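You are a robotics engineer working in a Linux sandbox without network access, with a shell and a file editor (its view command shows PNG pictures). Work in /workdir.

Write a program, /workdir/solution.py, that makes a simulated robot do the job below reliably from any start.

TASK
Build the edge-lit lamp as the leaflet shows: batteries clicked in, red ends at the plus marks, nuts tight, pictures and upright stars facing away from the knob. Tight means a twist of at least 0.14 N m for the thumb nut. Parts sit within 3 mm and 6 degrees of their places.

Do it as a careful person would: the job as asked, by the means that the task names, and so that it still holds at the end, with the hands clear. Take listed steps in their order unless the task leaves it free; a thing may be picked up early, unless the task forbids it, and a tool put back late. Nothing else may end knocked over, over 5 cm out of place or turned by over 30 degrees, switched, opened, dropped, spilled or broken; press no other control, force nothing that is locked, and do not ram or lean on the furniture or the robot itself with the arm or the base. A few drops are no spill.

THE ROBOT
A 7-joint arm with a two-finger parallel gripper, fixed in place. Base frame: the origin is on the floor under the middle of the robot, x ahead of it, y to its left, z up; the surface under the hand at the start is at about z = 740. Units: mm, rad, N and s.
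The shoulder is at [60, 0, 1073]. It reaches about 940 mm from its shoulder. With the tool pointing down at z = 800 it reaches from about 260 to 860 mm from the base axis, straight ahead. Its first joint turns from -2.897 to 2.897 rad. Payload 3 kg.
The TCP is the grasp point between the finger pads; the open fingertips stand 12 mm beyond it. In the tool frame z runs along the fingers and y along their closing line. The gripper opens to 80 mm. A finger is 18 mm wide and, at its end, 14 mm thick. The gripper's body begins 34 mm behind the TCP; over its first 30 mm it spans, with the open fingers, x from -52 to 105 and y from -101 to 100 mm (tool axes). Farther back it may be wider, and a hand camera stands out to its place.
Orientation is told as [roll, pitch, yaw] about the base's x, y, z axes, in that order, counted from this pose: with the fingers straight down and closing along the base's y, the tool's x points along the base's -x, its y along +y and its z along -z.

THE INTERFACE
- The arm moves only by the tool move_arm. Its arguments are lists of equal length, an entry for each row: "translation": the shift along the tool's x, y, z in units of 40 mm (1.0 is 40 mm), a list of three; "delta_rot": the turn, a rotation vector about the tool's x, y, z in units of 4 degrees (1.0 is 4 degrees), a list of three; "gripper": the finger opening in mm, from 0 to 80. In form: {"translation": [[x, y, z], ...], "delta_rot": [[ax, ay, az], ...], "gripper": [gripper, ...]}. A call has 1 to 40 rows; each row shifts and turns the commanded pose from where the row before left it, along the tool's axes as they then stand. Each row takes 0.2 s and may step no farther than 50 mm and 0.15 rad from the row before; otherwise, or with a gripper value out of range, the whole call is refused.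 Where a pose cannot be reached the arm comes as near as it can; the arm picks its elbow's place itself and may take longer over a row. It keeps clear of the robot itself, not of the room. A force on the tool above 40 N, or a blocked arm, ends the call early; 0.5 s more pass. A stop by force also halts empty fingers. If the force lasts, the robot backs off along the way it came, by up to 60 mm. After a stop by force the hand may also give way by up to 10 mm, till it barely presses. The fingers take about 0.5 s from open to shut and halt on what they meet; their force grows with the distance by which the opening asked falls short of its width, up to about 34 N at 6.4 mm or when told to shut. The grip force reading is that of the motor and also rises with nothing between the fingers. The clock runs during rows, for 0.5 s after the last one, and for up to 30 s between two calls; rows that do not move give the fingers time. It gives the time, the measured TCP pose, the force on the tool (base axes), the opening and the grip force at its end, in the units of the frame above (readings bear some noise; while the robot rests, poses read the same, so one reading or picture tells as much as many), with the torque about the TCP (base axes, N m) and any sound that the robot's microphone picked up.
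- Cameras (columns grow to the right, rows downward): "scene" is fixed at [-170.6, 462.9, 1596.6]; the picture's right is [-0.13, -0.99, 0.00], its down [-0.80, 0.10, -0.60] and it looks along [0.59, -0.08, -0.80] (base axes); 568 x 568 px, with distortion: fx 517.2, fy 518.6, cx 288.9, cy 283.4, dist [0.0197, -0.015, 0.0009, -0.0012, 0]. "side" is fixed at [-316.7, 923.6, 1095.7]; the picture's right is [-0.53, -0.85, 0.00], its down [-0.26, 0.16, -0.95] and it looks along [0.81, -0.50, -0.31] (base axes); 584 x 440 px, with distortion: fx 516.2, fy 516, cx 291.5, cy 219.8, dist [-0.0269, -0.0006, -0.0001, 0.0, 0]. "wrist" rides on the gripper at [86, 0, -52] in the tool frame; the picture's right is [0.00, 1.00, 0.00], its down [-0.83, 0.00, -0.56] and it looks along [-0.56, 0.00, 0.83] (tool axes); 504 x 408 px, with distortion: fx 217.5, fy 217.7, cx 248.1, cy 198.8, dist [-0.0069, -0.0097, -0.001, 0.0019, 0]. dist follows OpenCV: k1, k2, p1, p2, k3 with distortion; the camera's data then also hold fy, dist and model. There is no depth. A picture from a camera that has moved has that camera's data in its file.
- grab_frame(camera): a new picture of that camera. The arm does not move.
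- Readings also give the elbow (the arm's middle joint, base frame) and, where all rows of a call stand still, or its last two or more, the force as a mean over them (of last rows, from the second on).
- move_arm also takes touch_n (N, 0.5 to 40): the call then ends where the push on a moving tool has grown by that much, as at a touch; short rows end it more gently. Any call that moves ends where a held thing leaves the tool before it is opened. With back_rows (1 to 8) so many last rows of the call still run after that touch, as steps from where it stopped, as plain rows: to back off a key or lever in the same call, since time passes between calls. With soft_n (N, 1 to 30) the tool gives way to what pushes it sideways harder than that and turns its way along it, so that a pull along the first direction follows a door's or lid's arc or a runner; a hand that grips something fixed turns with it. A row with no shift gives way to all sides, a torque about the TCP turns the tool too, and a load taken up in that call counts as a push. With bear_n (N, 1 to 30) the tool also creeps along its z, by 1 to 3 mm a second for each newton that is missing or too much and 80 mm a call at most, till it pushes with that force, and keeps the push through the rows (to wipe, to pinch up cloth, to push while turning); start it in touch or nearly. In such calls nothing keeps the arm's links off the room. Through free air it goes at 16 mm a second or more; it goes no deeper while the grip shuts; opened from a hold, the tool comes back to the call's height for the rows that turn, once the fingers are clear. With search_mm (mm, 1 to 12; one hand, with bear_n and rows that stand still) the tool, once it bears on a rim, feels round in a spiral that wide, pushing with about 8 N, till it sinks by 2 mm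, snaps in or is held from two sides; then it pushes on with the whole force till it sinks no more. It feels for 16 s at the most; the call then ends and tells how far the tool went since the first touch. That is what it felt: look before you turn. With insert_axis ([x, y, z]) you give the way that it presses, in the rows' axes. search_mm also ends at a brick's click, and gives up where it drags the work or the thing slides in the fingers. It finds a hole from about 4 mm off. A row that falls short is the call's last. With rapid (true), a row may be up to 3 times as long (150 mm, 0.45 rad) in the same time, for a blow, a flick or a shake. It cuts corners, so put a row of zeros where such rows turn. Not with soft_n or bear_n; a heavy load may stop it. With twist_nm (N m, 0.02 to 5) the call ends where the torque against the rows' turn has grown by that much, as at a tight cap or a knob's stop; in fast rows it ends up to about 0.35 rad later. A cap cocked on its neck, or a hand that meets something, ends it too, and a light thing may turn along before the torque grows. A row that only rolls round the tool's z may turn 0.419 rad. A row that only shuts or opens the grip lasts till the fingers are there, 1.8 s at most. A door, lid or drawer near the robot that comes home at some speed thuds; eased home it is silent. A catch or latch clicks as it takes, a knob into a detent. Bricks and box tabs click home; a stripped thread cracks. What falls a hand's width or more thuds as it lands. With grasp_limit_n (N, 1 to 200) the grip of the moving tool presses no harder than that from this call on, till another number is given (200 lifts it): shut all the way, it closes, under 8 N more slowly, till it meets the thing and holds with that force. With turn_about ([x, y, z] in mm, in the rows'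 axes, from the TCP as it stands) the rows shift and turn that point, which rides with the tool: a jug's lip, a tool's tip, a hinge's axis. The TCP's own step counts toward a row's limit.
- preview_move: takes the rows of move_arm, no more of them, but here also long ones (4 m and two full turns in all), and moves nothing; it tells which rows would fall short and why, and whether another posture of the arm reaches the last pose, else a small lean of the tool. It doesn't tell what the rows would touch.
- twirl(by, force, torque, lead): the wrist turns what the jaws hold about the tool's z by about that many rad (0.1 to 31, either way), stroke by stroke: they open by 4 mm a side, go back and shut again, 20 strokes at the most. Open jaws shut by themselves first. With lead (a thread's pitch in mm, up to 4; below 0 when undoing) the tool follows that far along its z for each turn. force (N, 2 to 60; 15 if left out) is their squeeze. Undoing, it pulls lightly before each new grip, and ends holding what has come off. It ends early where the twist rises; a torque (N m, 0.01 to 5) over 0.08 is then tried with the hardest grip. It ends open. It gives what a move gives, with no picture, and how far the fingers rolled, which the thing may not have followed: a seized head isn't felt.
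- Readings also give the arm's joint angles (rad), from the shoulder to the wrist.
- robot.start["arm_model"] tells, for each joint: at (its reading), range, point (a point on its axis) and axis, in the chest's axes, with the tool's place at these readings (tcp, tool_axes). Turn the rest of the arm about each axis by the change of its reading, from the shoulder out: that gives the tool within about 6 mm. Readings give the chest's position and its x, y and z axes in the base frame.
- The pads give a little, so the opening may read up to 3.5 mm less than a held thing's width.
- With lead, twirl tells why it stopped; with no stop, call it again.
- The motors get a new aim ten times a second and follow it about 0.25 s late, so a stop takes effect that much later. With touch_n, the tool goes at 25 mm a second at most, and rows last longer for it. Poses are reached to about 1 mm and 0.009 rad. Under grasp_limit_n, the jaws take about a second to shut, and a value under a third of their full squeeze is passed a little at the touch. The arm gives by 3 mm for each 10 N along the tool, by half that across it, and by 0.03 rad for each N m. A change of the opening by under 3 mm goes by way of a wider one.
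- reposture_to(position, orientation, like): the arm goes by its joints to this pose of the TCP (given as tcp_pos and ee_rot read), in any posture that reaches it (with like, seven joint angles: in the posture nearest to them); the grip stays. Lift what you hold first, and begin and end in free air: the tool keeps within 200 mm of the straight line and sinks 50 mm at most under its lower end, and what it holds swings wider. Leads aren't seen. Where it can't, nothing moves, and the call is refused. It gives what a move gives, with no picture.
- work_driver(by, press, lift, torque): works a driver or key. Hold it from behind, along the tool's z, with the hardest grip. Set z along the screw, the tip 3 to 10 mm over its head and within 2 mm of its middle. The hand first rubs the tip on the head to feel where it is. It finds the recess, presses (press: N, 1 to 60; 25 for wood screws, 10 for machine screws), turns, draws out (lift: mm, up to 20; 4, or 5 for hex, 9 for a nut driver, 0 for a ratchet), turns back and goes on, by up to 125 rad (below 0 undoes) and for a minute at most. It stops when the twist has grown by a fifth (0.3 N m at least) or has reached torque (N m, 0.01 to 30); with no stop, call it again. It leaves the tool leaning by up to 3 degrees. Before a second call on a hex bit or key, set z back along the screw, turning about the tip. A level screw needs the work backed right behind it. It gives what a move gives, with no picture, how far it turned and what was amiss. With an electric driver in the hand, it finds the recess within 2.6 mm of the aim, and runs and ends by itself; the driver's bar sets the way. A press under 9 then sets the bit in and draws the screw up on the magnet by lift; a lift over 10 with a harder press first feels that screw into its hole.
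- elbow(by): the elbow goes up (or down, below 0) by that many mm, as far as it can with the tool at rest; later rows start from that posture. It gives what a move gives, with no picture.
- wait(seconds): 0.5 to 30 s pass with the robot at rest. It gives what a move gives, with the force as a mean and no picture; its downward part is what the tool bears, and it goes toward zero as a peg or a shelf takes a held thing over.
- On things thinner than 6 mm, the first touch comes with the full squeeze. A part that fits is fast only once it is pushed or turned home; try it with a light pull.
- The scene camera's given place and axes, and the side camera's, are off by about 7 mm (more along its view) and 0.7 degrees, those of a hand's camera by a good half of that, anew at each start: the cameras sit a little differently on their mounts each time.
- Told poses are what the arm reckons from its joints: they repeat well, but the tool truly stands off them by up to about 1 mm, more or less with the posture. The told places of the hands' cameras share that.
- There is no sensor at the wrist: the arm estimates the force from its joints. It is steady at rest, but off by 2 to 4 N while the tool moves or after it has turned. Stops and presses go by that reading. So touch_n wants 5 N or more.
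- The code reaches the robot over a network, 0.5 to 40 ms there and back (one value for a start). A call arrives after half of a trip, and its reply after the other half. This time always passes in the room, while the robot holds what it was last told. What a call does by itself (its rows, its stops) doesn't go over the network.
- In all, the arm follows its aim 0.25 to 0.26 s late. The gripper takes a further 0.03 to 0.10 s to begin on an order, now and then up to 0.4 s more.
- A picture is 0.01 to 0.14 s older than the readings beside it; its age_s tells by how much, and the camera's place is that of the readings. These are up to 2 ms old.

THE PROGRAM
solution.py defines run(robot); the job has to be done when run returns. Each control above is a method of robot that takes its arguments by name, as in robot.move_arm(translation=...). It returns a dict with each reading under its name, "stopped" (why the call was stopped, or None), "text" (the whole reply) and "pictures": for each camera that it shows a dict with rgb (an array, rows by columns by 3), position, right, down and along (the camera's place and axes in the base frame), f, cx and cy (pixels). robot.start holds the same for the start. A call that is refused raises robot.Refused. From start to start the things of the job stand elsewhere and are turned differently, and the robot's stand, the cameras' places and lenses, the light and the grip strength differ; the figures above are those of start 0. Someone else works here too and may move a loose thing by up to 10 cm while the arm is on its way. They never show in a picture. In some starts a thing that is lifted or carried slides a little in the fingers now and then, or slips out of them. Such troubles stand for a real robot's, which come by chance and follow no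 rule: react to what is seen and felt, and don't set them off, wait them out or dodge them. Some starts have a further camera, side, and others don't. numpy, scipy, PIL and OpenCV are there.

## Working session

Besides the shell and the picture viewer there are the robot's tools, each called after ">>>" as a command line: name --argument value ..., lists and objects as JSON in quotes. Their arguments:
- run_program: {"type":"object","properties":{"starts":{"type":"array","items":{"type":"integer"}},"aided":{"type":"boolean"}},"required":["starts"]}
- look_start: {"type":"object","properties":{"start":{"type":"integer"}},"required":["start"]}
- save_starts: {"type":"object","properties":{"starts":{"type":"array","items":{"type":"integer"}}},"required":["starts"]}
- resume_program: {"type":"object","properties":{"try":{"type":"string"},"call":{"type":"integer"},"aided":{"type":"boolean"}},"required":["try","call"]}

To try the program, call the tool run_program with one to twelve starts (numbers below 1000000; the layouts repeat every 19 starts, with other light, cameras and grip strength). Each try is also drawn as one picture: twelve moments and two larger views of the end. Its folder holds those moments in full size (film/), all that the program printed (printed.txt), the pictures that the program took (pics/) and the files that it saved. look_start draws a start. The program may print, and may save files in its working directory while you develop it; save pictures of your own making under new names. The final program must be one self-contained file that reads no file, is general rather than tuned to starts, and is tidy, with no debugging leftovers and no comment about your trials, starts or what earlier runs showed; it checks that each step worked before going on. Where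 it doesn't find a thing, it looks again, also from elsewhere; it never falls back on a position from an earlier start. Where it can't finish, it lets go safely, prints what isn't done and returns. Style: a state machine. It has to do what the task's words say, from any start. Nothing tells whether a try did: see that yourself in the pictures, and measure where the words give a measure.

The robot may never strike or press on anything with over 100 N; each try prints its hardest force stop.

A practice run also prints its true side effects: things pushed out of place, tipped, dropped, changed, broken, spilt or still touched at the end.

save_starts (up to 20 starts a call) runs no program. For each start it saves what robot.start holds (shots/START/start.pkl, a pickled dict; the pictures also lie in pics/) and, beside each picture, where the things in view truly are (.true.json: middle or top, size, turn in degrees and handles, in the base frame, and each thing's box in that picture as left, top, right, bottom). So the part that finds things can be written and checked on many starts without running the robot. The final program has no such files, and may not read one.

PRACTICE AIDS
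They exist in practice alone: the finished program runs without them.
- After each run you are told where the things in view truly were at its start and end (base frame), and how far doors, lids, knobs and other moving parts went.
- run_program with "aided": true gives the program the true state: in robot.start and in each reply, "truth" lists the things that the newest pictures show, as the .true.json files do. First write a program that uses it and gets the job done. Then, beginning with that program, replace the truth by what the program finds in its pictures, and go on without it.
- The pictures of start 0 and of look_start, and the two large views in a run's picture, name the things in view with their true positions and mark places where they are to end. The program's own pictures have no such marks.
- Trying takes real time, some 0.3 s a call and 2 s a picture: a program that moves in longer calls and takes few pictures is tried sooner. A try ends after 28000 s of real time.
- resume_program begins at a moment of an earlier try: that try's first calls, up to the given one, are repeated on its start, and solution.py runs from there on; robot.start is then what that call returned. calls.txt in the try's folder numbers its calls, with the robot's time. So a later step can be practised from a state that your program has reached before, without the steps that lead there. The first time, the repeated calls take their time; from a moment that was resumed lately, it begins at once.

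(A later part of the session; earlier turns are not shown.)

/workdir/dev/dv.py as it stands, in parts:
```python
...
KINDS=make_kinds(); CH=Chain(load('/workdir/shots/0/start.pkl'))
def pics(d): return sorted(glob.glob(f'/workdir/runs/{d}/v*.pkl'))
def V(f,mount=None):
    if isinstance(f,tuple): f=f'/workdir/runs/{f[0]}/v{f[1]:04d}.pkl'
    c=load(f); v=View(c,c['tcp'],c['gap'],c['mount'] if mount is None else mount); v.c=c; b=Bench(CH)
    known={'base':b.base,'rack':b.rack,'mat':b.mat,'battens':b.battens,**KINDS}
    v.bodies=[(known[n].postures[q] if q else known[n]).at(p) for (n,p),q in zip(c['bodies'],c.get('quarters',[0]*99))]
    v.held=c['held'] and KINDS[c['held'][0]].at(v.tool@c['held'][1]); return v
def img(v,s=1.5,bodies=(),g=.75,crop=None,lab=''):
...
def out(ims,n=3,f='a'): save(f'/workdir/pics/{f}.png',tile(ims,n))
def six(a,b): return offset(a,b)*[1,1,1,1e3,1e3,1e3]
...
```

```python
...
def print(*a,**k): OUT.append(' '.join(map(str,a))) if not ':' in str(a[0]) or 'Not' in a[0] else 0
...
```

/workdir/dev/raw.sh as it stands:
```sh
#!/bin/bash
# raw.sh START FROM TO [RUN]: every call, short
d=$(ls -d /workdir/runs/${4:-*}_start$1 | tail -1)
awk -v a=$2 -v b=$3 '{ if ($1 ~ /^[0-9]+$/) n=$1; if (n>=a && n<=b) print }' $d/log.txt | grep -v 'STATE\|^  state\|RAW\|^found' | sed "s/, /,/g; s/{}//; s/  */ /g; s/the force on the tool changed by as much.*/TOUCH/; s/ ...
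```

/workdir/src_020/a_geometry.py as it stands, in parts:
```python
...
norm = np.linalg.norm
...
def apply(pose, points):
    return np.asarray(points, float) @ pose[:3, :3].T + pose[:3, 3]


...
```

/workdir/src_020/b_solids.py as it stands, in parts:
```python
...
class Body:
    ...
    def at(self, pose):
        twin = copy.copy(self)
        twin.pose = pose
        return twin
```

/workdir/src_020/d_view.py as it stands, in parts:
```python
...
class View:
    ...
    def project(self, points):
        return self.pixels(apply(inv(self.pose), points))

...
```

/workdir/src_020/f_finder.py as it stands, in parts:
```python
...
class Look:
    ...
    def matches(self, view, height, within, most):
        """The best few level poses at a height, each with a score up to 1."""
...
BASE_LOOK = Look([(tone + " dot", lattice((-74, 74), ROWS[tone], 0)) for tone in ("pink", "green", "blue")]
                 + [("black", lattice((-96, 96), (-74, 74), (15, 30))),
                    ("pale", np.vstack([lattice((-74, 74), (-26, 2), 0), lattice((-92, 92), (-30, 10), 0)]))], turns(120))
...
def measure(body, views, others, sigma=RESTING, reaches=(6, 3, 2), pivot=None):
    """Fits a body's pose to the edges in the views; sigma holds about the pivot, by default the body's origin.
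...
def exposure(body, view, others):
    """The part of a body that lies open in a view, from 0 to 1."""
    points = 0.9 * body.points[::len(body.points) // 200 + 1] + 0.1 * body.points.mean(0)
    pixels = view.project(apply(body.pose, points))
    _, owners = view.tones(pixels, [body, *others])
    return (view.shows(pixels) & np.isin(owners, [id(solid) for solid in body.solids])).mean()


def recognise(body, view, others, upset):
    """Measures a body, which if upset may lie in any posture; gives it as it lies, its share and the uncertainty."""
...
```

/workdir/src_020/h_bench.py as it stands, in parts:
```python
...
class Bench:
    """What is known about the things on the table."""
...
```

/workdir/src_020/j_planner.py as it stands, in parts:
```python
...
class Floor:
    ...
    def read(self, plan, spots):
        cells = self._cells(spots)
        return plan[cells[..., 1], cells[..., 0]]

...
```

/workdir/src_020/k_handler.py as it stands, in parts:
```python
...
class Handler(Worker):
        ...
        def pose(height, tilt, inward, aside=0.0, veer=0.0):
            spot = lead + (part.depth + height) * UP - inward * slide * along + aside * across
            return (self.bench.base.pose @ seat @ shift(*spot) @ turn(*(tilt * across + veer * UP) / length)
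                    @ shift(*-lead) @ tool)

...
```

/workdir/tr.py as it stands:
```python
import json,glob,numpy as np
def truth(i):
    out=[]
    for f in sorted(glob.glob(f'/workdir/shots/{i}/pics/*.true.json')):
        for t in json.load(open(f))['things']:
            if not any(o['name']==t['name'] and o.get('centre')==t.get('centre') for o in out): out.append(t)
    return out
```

```bash
cd /workdir; for s in 55 57 70; do echo "== $s"; n=$(grep -n "STEP 15" runs/020_start$s/log.txt | head -1 | cut -d: -f1); tail -n +$n runs/020_start$s/log.txt | grep -v "^STATE\|^  state\|RAW" | awk '/^  [0-9]+ /{n=$1; if ($0 !~ /touch_n|grasp_l/) next; print n, $0; next} {print}' | sed 's/move.*} //; s/ T\[[^]]*\]//; s/stopped in row.*/TOUCH/; s/, /,/g; s/\. / /g; s/  */ /g; s/^[0-9]* //; s/ t[0-9.]* / /; s/ skew.*//' | head -27 | cut -c1-110; done
```

```text
== 55
STEP 15 blue pane cost 1.4 grip [-16 0 143.] [ 0.81 -0 -0.58] 0.6
seen rack [-0.2 1.4 0 1.7 -0 0.7] 0.58
456 [816.4,404.9,888.8] [0.0,0.949,2.601] F[0.5,0.4,0.3] g17.9/0.1 
457 [816.4,405.0,888.8] [-0.002,0.949,2.599] F[0.3,0.4,0.3] g3.6/37.0 
seen deck [-0.1 0.7 0.2 0.1 0.1 2.2] 0.97
held [ 0.2 0.1 0.1 -2 2.4 1.5] 0.9
sheet 4.0 1.5 -0.09 8
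seen deck [ 0.2 -0.3 0.2 0.1 -0.1 -0.4] 0.96
held [ 1 0.1 0.1 -2.4 3.2 0.8] 0.76
sheet 6.0 -1.5 0.07 1
entered [ 1 -0.2 0.1 -2.6 3.2 3.3]
467 [542.3,515.4,924.9] [-0.005,1.049,2.384] F[-1.4,-0.7,-0.5] g3.6/37.4 TOUCH
short 23.4
468 [542.7,515.1,924.9] [-0.005,1.045,2.386] F[0.3,1.2,1.4] g3.6/36.8 TOUCH
short 23.4
SETBACK the blue pane did not go in
seen deck [-0 -0.3 0.3 0.2 -0 -1.8] 0.99
seen deck [-0.2 0.2 0.2 0.2 0 2 ] 0.96
held [ 0.7 -0.1 0.1 -1.3 2.7 0.4] 0.75
sheet 3.0 -1.5 -0.05 0
entered [ 0.5 0.6 0.2 -3.8 3.9 1.3]
480 [542.6,515.6,924.2] [0.003,1.042,2.393] F[0.0,-0.2,-0.5] g3.6/37.1 TOUCH
short 23.2
481 [542.1,515.5,923.9] [0.0,1.045,2.39] F[-0.8,-0.2,2.5] g3.6/36.9 TOUCH
short 22.9
SETBACK the blue pane did not go in
seen deck [ 0.3 -0.3 0.3 0.1 0 -2.1] 1.0
== 57
STEP 15 blue pane cost 1.6 grip [ 0 0 142.] [ 0.3 0 -0.96] -1.0
seen rack [-0.8 0.9 -0.3 -0.3 -0.5 -2.1] 0.53
551 [786.5,334.6,888.1] [0.002,-0.304,-1.049] F[1.2,0.4,0.8] g18.4/0.0 
552 [786.4,334.5,888.4] [0.0,-0.304,-1.058] F[0.6,-0.4,1.8] g3.8/31.7 
seen deck [-0.6 0.1 0.1 0.4 -0.3 -1.7] 0.95
held [ 0.6 0.2 -0.1 1.6 0.9 0.5] 0.84
sheet 0.0 4.5 -0.04 34
seen deck [ 0.2 -0.2 0.1 0.3 -0.3 -0.1] 0.9
held [ 1.9 0.2 -0 4 -3.3 0.7] 0.86
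sheet 7.0 1.5 -0.03 8
seen deck [-0 0.2 0.1 0.3 -0.7 0.5] 0.89
held [ 1 -0.3 0.2 0.1 0.7 -3.1] 0.94
sheet -1.0 1.5 0.01 0
entered [ 2.2 0.8 -4.8 -5.9 0.7 1 ]
564 [535.5,472.9,939.7] [0.01,-0.232,-0.787] F[-1.5,1.5,-0.4] g3.4/31.6 TOUCH
short 26.9
565 [536.1,473.4,939.3] [0.01,-0.23,-0.787] F[-0.1,-0.7,0.9] g3.4/32.5 TOUCH
short 26.5
SETBACK the blue pane did not go in
seen deck [ 0.5 -0.3 0.3 0.3 -0.4 1.1] 0.91
seen deck [-0.5 0.2 0 0.3 0.1 -1.2] 0.88
held [-1.2 -0.6 0.2 14.6 -6.5 -1.9] 0.64
sheet 0.0 1.5 0.03 0
entered [ 1.9 0.3 -3.7 -6.6 2.2 2.1]
576 [535.4,473.2,938.5] [0.025,-0.225,-0.789] F[-0.5,0.1,0.1] g3.4/32.1 TOUCH
short 25.8
577 [535.8,474.6,938.1] [0.025,-0.224,-0.789] F[-0.5,-0.7,1.3] g3.4/32.1 TOUCH
== 70
STEP 15 blue pane cost 0.9 grip [ 0 0 142.] [ 0.61 0 -0.79] -0.8
seen rack [-0.3 1.2 -0.2 -0.8 0 -3.8] 0.5
462 [771.1,417.6,886.8] [-0.003,-0.66,-0.71] F[-0.4,-1.0,-0.5] g18.5/0.0 
463 [771.2,417.5,887.3] [-0.005,-0.659,-0.717] F[-0.6,-1.7,-0.1] g3.7/22.8 
seen deck [-0.3 -0.1 0.3 -0 -0.7 0.3] 1.0
held [ 0.8 0.1 0.4 -1.3 -1.7 1.9] 0.97
sheet 1.0 0.0 0.16 40
seen deck [ 0.2 0.1 0.4 -0.1 -0.7 -0.3] 1.0
held [-2.6 0.1 0.2 0.8 -3.9 0.7] 0.23
sheet 7.0 0.0 0.4 7
held [ 0 -0 0 0 0 0.] 0.0
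sheet 7.0 -1.5 0.04 19
entered [ 0.1 -0.2 0.2 0.1 0 0 ]
476 [517.0,499.3,924.4] [0.0,-1.258,2.279] F[-0.2,-0.2,0.6] g3.7/22.9 TOUCH
short 9.0
477 [516.9,499.2,924.3] [-0.002,-1.257,2.283] F[0.8,-0.2,-0.2] g3.7/22.9 TOUCH
short 8.9
SETBACK the blue pane did not go in
seen deck [ 0.2 0 0.2 -0 -0.1 0.2] 1.0
held [0 0 0 0 0 0.] 0.0
sheet 8.0 0.0 -0.05 13
held [0 0 0 0 0 0.] 0.0
sheet -4.0 0.0 -0.01 9
held [-0 -0 -0 0 0 0.] 0.0
sheet -1.0 -1.5 0.01 0
entered [-1.3 0.3 0.2 3.6 1 -1.3]
492 [516.0,501.0,924.1] [-0.007,-1.197,2.285] F[1.0,0.8,-0.2] g3.7/22.8 TOUCH
```

```bash
cd /workdir; sed -n 7,22p dev/dv.py | cut -c1-260; cat > dev/h5.py <<'E'
exec(open('/workdir/dev/dv.py').read())
ims=[]
for s,n in ((55,457),(57,552),(70,463)):
    fs=[f for f in pics(f'020_start{s}') if int(f[-8:-4])>n][:2]
    for f in fs:
        v=V(f); im=np.ascontiguousarray(cv2.resize(v.c['rgb'],None,fx=2,fy=2,interpolation=cv2.INTER_CUBIC)); k=KINDS[v.c['held'][0]]
        for p in v.project(apply(v.tool@v.c['held'][1],np.unique(k.corners*[1,0,1],axis=0))): x,y=(p*2+.5).astype(int); cv2.line(im,(x+18,y),(x+45,y),(255,0,0),1)
        ims.append(im[:,370:630]); print(f)
out(ims,6)
E
python dev/h5.py
```

```text
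def pics(d): return sorted(glob.glob(f'/workdir/runs/{d}/v*.pkl'))
def V(f,mount=None):
    if isinstance(f,tuple): f=f'/workdir/runs/{f[0]}/v{f[1]:04d}.pkl'
    c=load(f); v=View(c,c['tcp'],c['gap'],c['mount'] if mount is None else mount); v.c=c; b=Bench(CH)
    known={'base':b.base,'rack':b.rack,'mat':b.mat,'battens':b.battens,**KINDS}
    v.bodies=[(known[n].postures[q] if q else known[n]).at(p) for (n,p),q in zip(c['bodies'],c.get('quarters',[0]*99))]
    v.held=c['held'] and KINDS[c['held'][0]].at(v.tool@c['held'][1]); return v
def img(v,s=1.5,bodies=(),g=.75,crop=None,lab=''):
    im=cv2.resize(gam(np.clip(v.rgb*190,0,255),g),None,fx=s,fy=s,interpolation=cv2.INTER_CUBIC)
    for b in bodies:
        e=Edges(v,b,[o for o in [*v.bodies,v.held] if o and o.name!=b.name],2)
        if not len(e.points): continue
        T=inv(v.pose)@b.pose
        for p,m in zip(v.pixels(apply(T,e.points)),e.misfit(T)): cv2.circle(im,tuple(int(x) for x in((p+.5)*s*16-8)),10,(0,255,0) if abs(m)<.6 else (255,0,0),-1,cv2.LINE_AA,4)
    if crop: im=im[int(crop[1]*s):int(crop[3]*s),int(crop[0]*s):int(crop[2]*s)]
    im=np.ascontiguousarray(im); cv2.putText(im,lab,(3,14),0,.5,(255,255,0),1); return im
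/workdir/runs/020_start55/v0462.pkl
/workdir/runs/020_start55/v0464.pkl
/workdir/runs/020_start57/v0557.pkl
/workdir/runs/020_start57/v0559.pkl
/workdir/runs/020_start70/v0468.pkl
/workdir/runs/020_start70/v0470.pkl
```

View /workdir/pics/a.png

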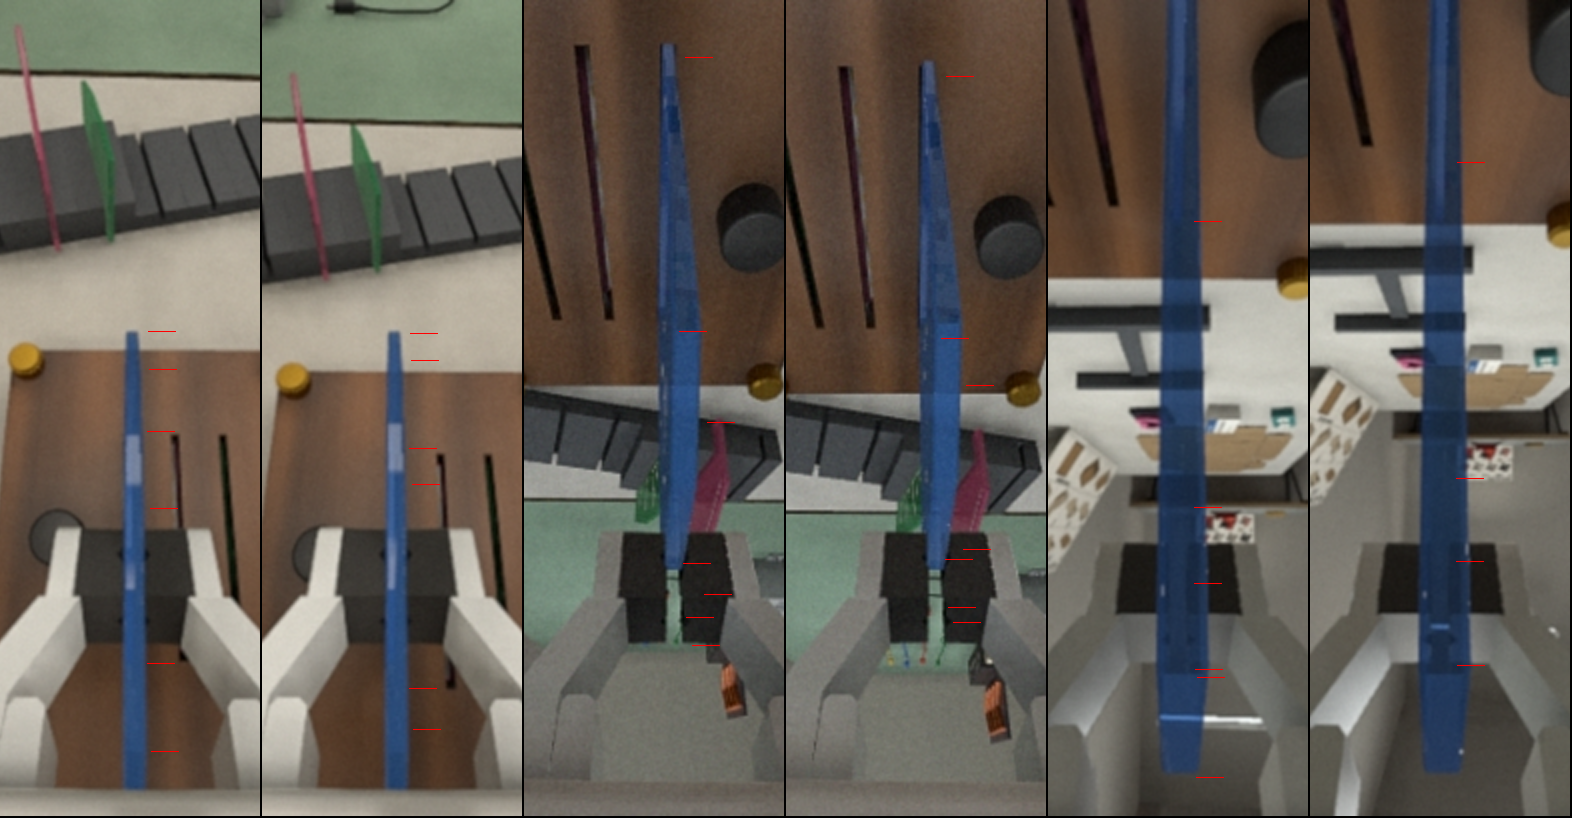

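```bash
cd /workdir; for d in runs/012_* runs/016_* runs/020_*; do awk -v d=${d#runs/} '/^STEP/{p=$3" "$4} /^ held/{h=$NF} /^ slid/{ if ($NF>0.75 && $NF>h+0.1) print d,p,h,$0}' $d/log.txt; done | sed 's/\. / /g; s/  */ /g; s/_start/:/' | cut -c1-90 | head -30; echo; for d in runs/016_* runs/020_*; do awk -v d=${d#runs/} '/^STEP/{p=$3" "$4;k=0} /^ sheet/{ if ($NF>5 && k++==0) {printf "\n%s %s %s",d,p,$0; w=1}} /^ short/{if(w){printf " short %s",$2; w=0}}' $d/log.txt; done | sed 's/_start/:/'; echo; grep -c "^ sheet" runs/020_*/log.txt | cut -d: -f2 | paste -sd' '
```

```text
012:19 star panel 0.43 slid [-0.6 0.2 0 -1 91.5 3.4] 0.88
012:19 star panel 0.58 slid [-0 -0.1 -0.7 -0.3 8.5 -0.2] 0.92
012:20 star panel 0.74 slid [ -3.8 0.4 1.9 -4.5 115.4 1.4] 0.85
012:29 star panel 0.19 slid [ 2.7 -0 2 0.5 7.9 -0.2] 0.78
012:29 star panel 0.32 slid [ -3.7 -0.1 1.4 0.8 134.3 3.5] 0.92
012:30 nut cost 0.0 slid [-0.5 0.1 0.2 -0.2 16.6 0 ] 0.88
016:40 green bar 0.76 slid [ -0.7 0 6 0.8 -14.2 -2 ] 0.94
016:40 green bar 0.75 slid [ -0.4 -0.1 5.8 2.1 -18 1.1] 0.94
020:53 deck cost 0.57 slid [-2 0.1 -0.5 -4.5 77 -0.2] 0.86
020:57 pink bar 0.48 slid [ 6.4 0.1 -12.8 -1.7 -257.4 5.6] 0.8
020:57 nut cost 0.67 slid [-0.5 0.1 0.6 -0.3 36.5 0 ] 0.87
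020:70 pink bar 0.75 slid [ 1.8 0 -1 0.2 -83.3 2.8] 0.99
020:70 nut cost 0.38 slid [-1.3 0.1 2.2 -0.3 -1.3 -0 ] 1.0


016:39 pink pane  sheet 0.0 0.0 0.12 6 short -1.8
016:42 green pane  sheet 0.0 3.0 -0.08 14 short -0.9
020:55 blue pane  sheet 4.0 1.5 -0.09 8 short 23.4
020:55 blue pane  sheet 5.0 0.0 0.04 21 short 25.2
020:55 blue pane  sheet -1.0 0.0 0.15 21 short 24.8
020:55 blue pane  sheet 3.0 -1.5 -0.04 12 short 3.8
020:57 blue pane  sheet 0.0 4.5 -0.04 34 short 26.9
020:70 blue pane  sheet 1.0 0.0 0.16 40 short 9.0
020:70 blue pane  sheet 1.0 6.0 0.0 18 short 21.9
0 0 4 5 4 24 4 8 0 4 0 12
```

```bash
cd /workdir; for s in 52 53 54 55 56 60; do echo "== $s"; n=$(grep -n "STEP 15" runs/020_start$s/log.txt | head -1 | cut -d: -f1); tail -n +$n runs/020_start$s/log.txt | grep "SEATED.*pane\|STRAIGHT \|PROUD" | sed 's/\. / /g; s/  */ /g; s/ pane//; s/SEATED //; s/\(\.[0-9][0-9]\)[0-9]*/\1/' | awk '{ if ($1=="STRAIGHT"||$1=="PROUD") printf "<%s %s %s> ", substr($1,1,3),$2,$3; else {gsub(/[\[\]]/," "); printf "%s(y%s z%s r%d %s) ",substr($1,1,1),$3,$4,$5,$8}}'; echo; done; grep -n "passed its limit" runs/020_start{54,57,70}/log.txt | cut -c1-130
```

```text
== 52
b(y0.4 z0.8 r0 0.93) b(y0.3 z0.5 r0 0.92) p(y0.7 z-2.8 r62 0.98) <STR pink 0.49> b(y-0.2 z-1.3 r-5 0.93) p(y-0.7 z-1.1 r-8 0.98) b(y0.2 z0.1 r0 0.93) p(y-1 z-0.7 r-13 0.98) g(y1.3 z-8.4 r10 0.94) <PRO green 0.59> 
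== 53
b(y0.4 z-1.6 r0 0.99) b(y0.7 z-1.6 r4 1.0) p(y0.2 z-0.9 r46 1.0) <STR pink 0.20> b(y0.7 z-1.3 r2 1.0) p(y0.8 z-0.3 r3 0.95) b(y0.4 z-1.2 r1 0.99) p(y-0.9 z-0.4 r-63 0.98) g(y-0.6 z-0.6 r30 1.0) <STR pink 0.20> b(y1.1 z-0.8 r6 1.0) p(y-0.3 z-0.9 r-6 0.97) g(y1.2 z-4.2 r60 0.98) 
== 54
b(y-0.5 z-0.3 r-8 1.0) b(y-0 z0.8 r-17 1.0) p(y2.1 z-2.4 r79 0.95) <STR pink -0.00> b(y-0.1 z0.5 r-18 1.0) p(y0 z-1.5 r-4 0.95) b(y0.1 z0.2 r-17 1.0) p(y0.9 z-2.4 r0 0.99) g(y1.3 z-0.2 r14 0.98) 
== 55
b(y0.4 z0.4 r0 1.0) <PRO blue 0.20> b(y-1.7 z0.2 r-86 1.0) p(y1.7 z-1.8 r63 1.0) <STR blue 0.00> b(y-0.1 z0.4 r-2 1.0) p(y1.6 z-1.5 r63 1.0) <STR pink 0.30> b(y-0.7 z-0.1 r-7 1.0) p(y0.6 z-3.5 r-6 0.99) b(y-0.1 z0.4 r0 1.0) p(y1.1 z-1.7 r4 1.0) g(y0.7 z-0 r37 0.99) 
== 56
b(y1 z-0.5 r44 1.0) <STR blue 0.60> b(y0.6 z-0.1 r3 1.0) b(y0.8 z-0.6 r4 0.99) p(y0.4 z0.1 r50 0.99) <STR pink 0.30> b(y0.7 z-0.7 r2 1.0) p(y0.9 z-0.1 r4 0.93) b(y0.3 z-0.1 r1 1.0) p(y0.5 z-7.7 r-5 0.94) g(y-1.4 z-0 r-14 0.92) <PRO pink 0.60> 
== 60
b(y0.2 z0.7 r-24 1.0) <STR blue 0.50> b(y-0.1 z0.1 r0 1.0) b(y-0.5 z0.6 r-43 1.0) p(y2 z-0.6 r75 0.99) <STR blue 0.60> b(y-1 z0.5 r-48 1.0) p(y2.1 z-0.6 r77 1.0) <STR blue 0.30> b(y-0.6 z0.6 r-44 1.0) p(y2 z-0.9 r75 0.98) <STR blue 0.40> b(y-0.9 z0.4 r-48 1.0) p(y2 z-1.1 r75 1.0) <STR pink 0.20> b(y-0.5 z0.6 r-43 1.0) p(y0.9 z0.2 r12 0.98) b(y-0.5 z0.5 r-43 1.0) p(y0.6 z-0.4 r5 0.98) g(y0.6 z-0.9 r19 1.0) 
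runs/020_start54/log.txt:181:  123 t215.3 move 6 {} [411.6, 550.9, 781.1] [0.0, 0.0, -2.157] F[-1.8, -1.3, 0.4] T[0.19, -0.11, 0.1
runs/020_start54/log.txt:182:SETBACK a move was stopped in row 4: the force on the tool passed its limit at 40 N (the readings are
runs/020_start57/log.txt:377:  236 t414.0 move 2 {'grasp_limit_n': 200.0} [498.4, 433.0, 775.8] [-0.204, -0.002, 2.389] F[0.2, -0.
runs/020_start70/log.txt:215:  136 t219.0 move 2 {'grasp_limit_n': 200.0} [341.5, 550.3, 753.4] [-0.002, 0.197, -2.218] F[0.9, 0.5
```

```bash
cd /workdir; n=$(grep -n "STRAIGHT blue" runs/020_start60/log.txt | sed -n 3p | cut -d: -f1); sed -n "$((n-7)),$((n))p" runs/020_start60/log.txt | cut -c1-130; echo; dev/raw.sh 54 108 126 | grep -v "repo\|picture"| cut -c1-110; echo; n=$(grep -n "STEP 9" runs/020_start53/log.txt | head -1 | cut -d: -f1); tail -n +$n runs/020_start53/log.txt | grep "^ [a-z]\|^S[ET][TE]" | head -16 | sed 's/\. / /g; s/  */ /g' | cut -c1-100
```

```text
  606 t1604.1 move 2 {} [425.9, 587.6, 976.6] [0.002, 0.002, 1.183] F[1.9, -2.3, -0.3] T[0.29, 0.28, -0.01] g0.0/16.4 
  607 picture
 seen deck [ 0.1  0.2  0.2  0.1  0.  -0.8] 1.0
  608 t1605.8 move 5 {} [425.8, 588.0, 945.2] [0.002, 0.002, 1.183] F[-1.1, -2.5, -1.0] T[0.31, -0.04, -0.03] g0.0/16.7 
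  609 t1608.7 move 12 {'touch_n': 10} [426.1, 588.1, 927.6] [0.002, 0.0, 1.183] F[1.5, 0.0, 6.4] T[-0.09, 0.19, 0.09] g0.0/16.6 
  610 t1610.3 move 5 {} [423.7, 582.5, 927.8] [0.002, -0.002, 1.181] F[1.5, 1.7, 4.1] T[-0.14, 0.14, 0.06] g0.0/15.7 
  611 t1611.6 move 4 {} [423.0, 581.6, 956.1] [0.001, 0.002, 1.183] F[2.9, -0.8, 0.1] T[0.03, 0.36, -0.18] g0.0/16.0 
 STRAIGHT blue pane 0.3034548908119632

 108 m 18 [407.7,543.2,774.0] [-0.202,0.003,2.555] F[-2.5,-3.0,1.0] g13.0/41.0 
 entered [-0.2 -0.4 0.7 1.2 3.4 0.7]
 109 m 2 {8.0} [407.7,543.2,773.0] [-0.204,-0.002,2.555] F[-0.1,-2.0,4.8] g13.0/40.7 
 short -0.7
 110 m 2 [407.7,543.2,773.3] [-0.203,0.002,2.556] F[0.1,0.2,-0.3] g13.0/41.1 
 111 m 2 GRIP [407.9,543.6,773.2] [-0.204,0.002,2.556] F[1.9,1.1,0.5] g16.2/1.4 
 112 m 3 [405.6,540.8,802.3] [-0.203,0.002,2.556] F[0.9,-0.8,-0.6] g16.2/0.0 
 113 m 1 [405.7,541.1,817.0] [-0.203,0.002,2.556] F[0.5,-0.4,-0.1] g16.2/0.1 
 115 m 2 [437.9,589.2,944.3] [0.0,0.098,1.002] F[1.5,2.8,-2.0] g16.2/0.1 
 seen base [ 0.2 2.7 -0.1 -0.2 0.4 0.2] 0.94
 SEATED green bar [ 0.1 0.4 4.7 -301.8 -3.9 0.5] 0.61
 118 m 2 [409.5,548.6,829.6] [0.0,0.002,-2.157] F[0.2,0.5,-0.8] g16.2/0.1 
 seen base [-0.4 0. -0. -0.5 0.8 0.2] 0.9
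 120 m 5 [409.5,547.8,798.9] [0.0,0.002,-2.157] F[0.9,0.5,-0.7] g0.0/31.0 
 121 m 12 {10} [409.8,549.1,783.8] [0.0,0.002,-2.157] F[-0.2,-0.1,0.3] g0.0/30.8 @ 12:TOUCH
 122 m 5 {28} [409.7,548.8,781.0] [0.0,0.002,-2.157] F[-3.8,-4.1,9.9] g0.0/31.2 
 123 m 6 [411.6,550.9,781.1] [0.0,0.0,-2.157] F[-1.8,-1.3,0.4] g0.0/0.0 @ 4:the force on the tool passed its l
SETBACK a m was @ 4:the force on the tool passed its limit at 40 N (the readings are from after the stop); the
 124 m 2 GRIP [411.6,550.9,781.1] [0.0,0.0,-2.157] F[-1.7,-0.7,0.0] g11.9/0.1 
 125 m 3 [411.1,551.3,811.1] [0.0,0.0,-2.157] F[-0.2,-1.0,-1.2] g11.9/0.0 
 126 m 1 [411.3,551.5,813.8] [0.0,0.0,-2.157] F[0.3,-0.2,-0.2] g11.9/0.0 

STEP 9 star panel cost 1.7 grip [76 0 29.] [-0.3 0 -0.96] 1.0 skew [0 0 0.]
 seen rack [ 0.3 0.1 -0.4 2.8 0 0.5] 0.85
 seen base [-0.3 -0.1 -0 0.2 -0 -2.3] 0.66
 held [ -1.5 0.1 -0.5 -0.8 -18.1 -5.5] 0.62
 sheet -2.0 1.5 0.0 0
 entered [-1.3 -0.9 -3.5 3.5 5.9 -1.3]
 short 34.2
 short 34.2
SETBACK the star panel did not go in
 seen base [ 0.2 0.1 -0.1 0.1 0.1 2.5] 0.89
 seen base [-0.4 -0.1 -0 0.3 0.1 -1.8] 0.64
 held [ 1 -0 0 1.2 -1.2 2.9] 0.66
 sheet 2.0 0.0 0.02 0
 entered [ 0.5 0.2 1.5 0.7 -5.3 -1.6]
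 short 0.8
 seen base [ 0.8 0.1 -0.3 0.2 0.1 2.5] 0.89
```

```bash
cd /workdir; cat > dev/h6.py <<'E'
exec(open('/workdir/dev/dv.py').read())
ims=[]
for s in (69,60):
    L=open(f'/workdir/runs/020_start{s}/log.txt').read().split('\n'); i=[k for k,l in enumerate(L) if 'not seen from above' in l][0]; n=int(L[i-1].split()[0])
    v=V((f'020_start{s}',n)); b=[b for b in v.bodies if b.name=='base'][0]; B=Bench(CH); B.base.pose=b.pose
    m=BASE_LOOK.matches(v,b.pose[2,3],lambda p:norm(p[:,:2]-b.pose[:2,3],axis=1)<240,2)
    print(s,n,len([f for f in pics(f'020_start{s}') if int(f[-8:-4])<=n]),[(round(sc,2),six(b.pose,p).round()) for sc,p in m])
    for g in [p for _,p in m]+[b.pose]:
        th,sh,_=recognise(b.at(g),v,[],False); p2,sh2,_=measure(th,[v],[],np.array([5,5,5,.01,.01,.02]),(3,2)); print('  ',round(sh,2),round(exposure(th,v,[]),2),round(sh2,2),six(b.pose,p2).round())
    ims.append(img(v,1.3,[b.at(p2)]))
out(ims,2)
E
python dev/h6.py
```

```text
69 13 4 [(np.float64(1.0), array([ 0.,  9.,  0.,  0.,  0., 16.]))]
   0.23 0.96 0.77 [  2.   5. -10.   4.  -0.  -5.]
   0.09 0.97 0.08 [ 1. -0. -1.  5. -2. -9.]
60 22 7 [(np.float64(0.75), array([ 3.,  0.,  0.,  0.,  0., 18.])), (np.float64(0.69), array([   4.,  -16.,    0.,    0.,    0., -140.]))]
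   0.54 0.73 1.0 [-2. -2. -7.  7. -2. -5.]
   0.1 0.72 0.11 [   3.  -15.   -3.    4.    3. -107.]
   0.98 0.73 1.0 [-2. -2. -7.  7. -2. -5.]
```

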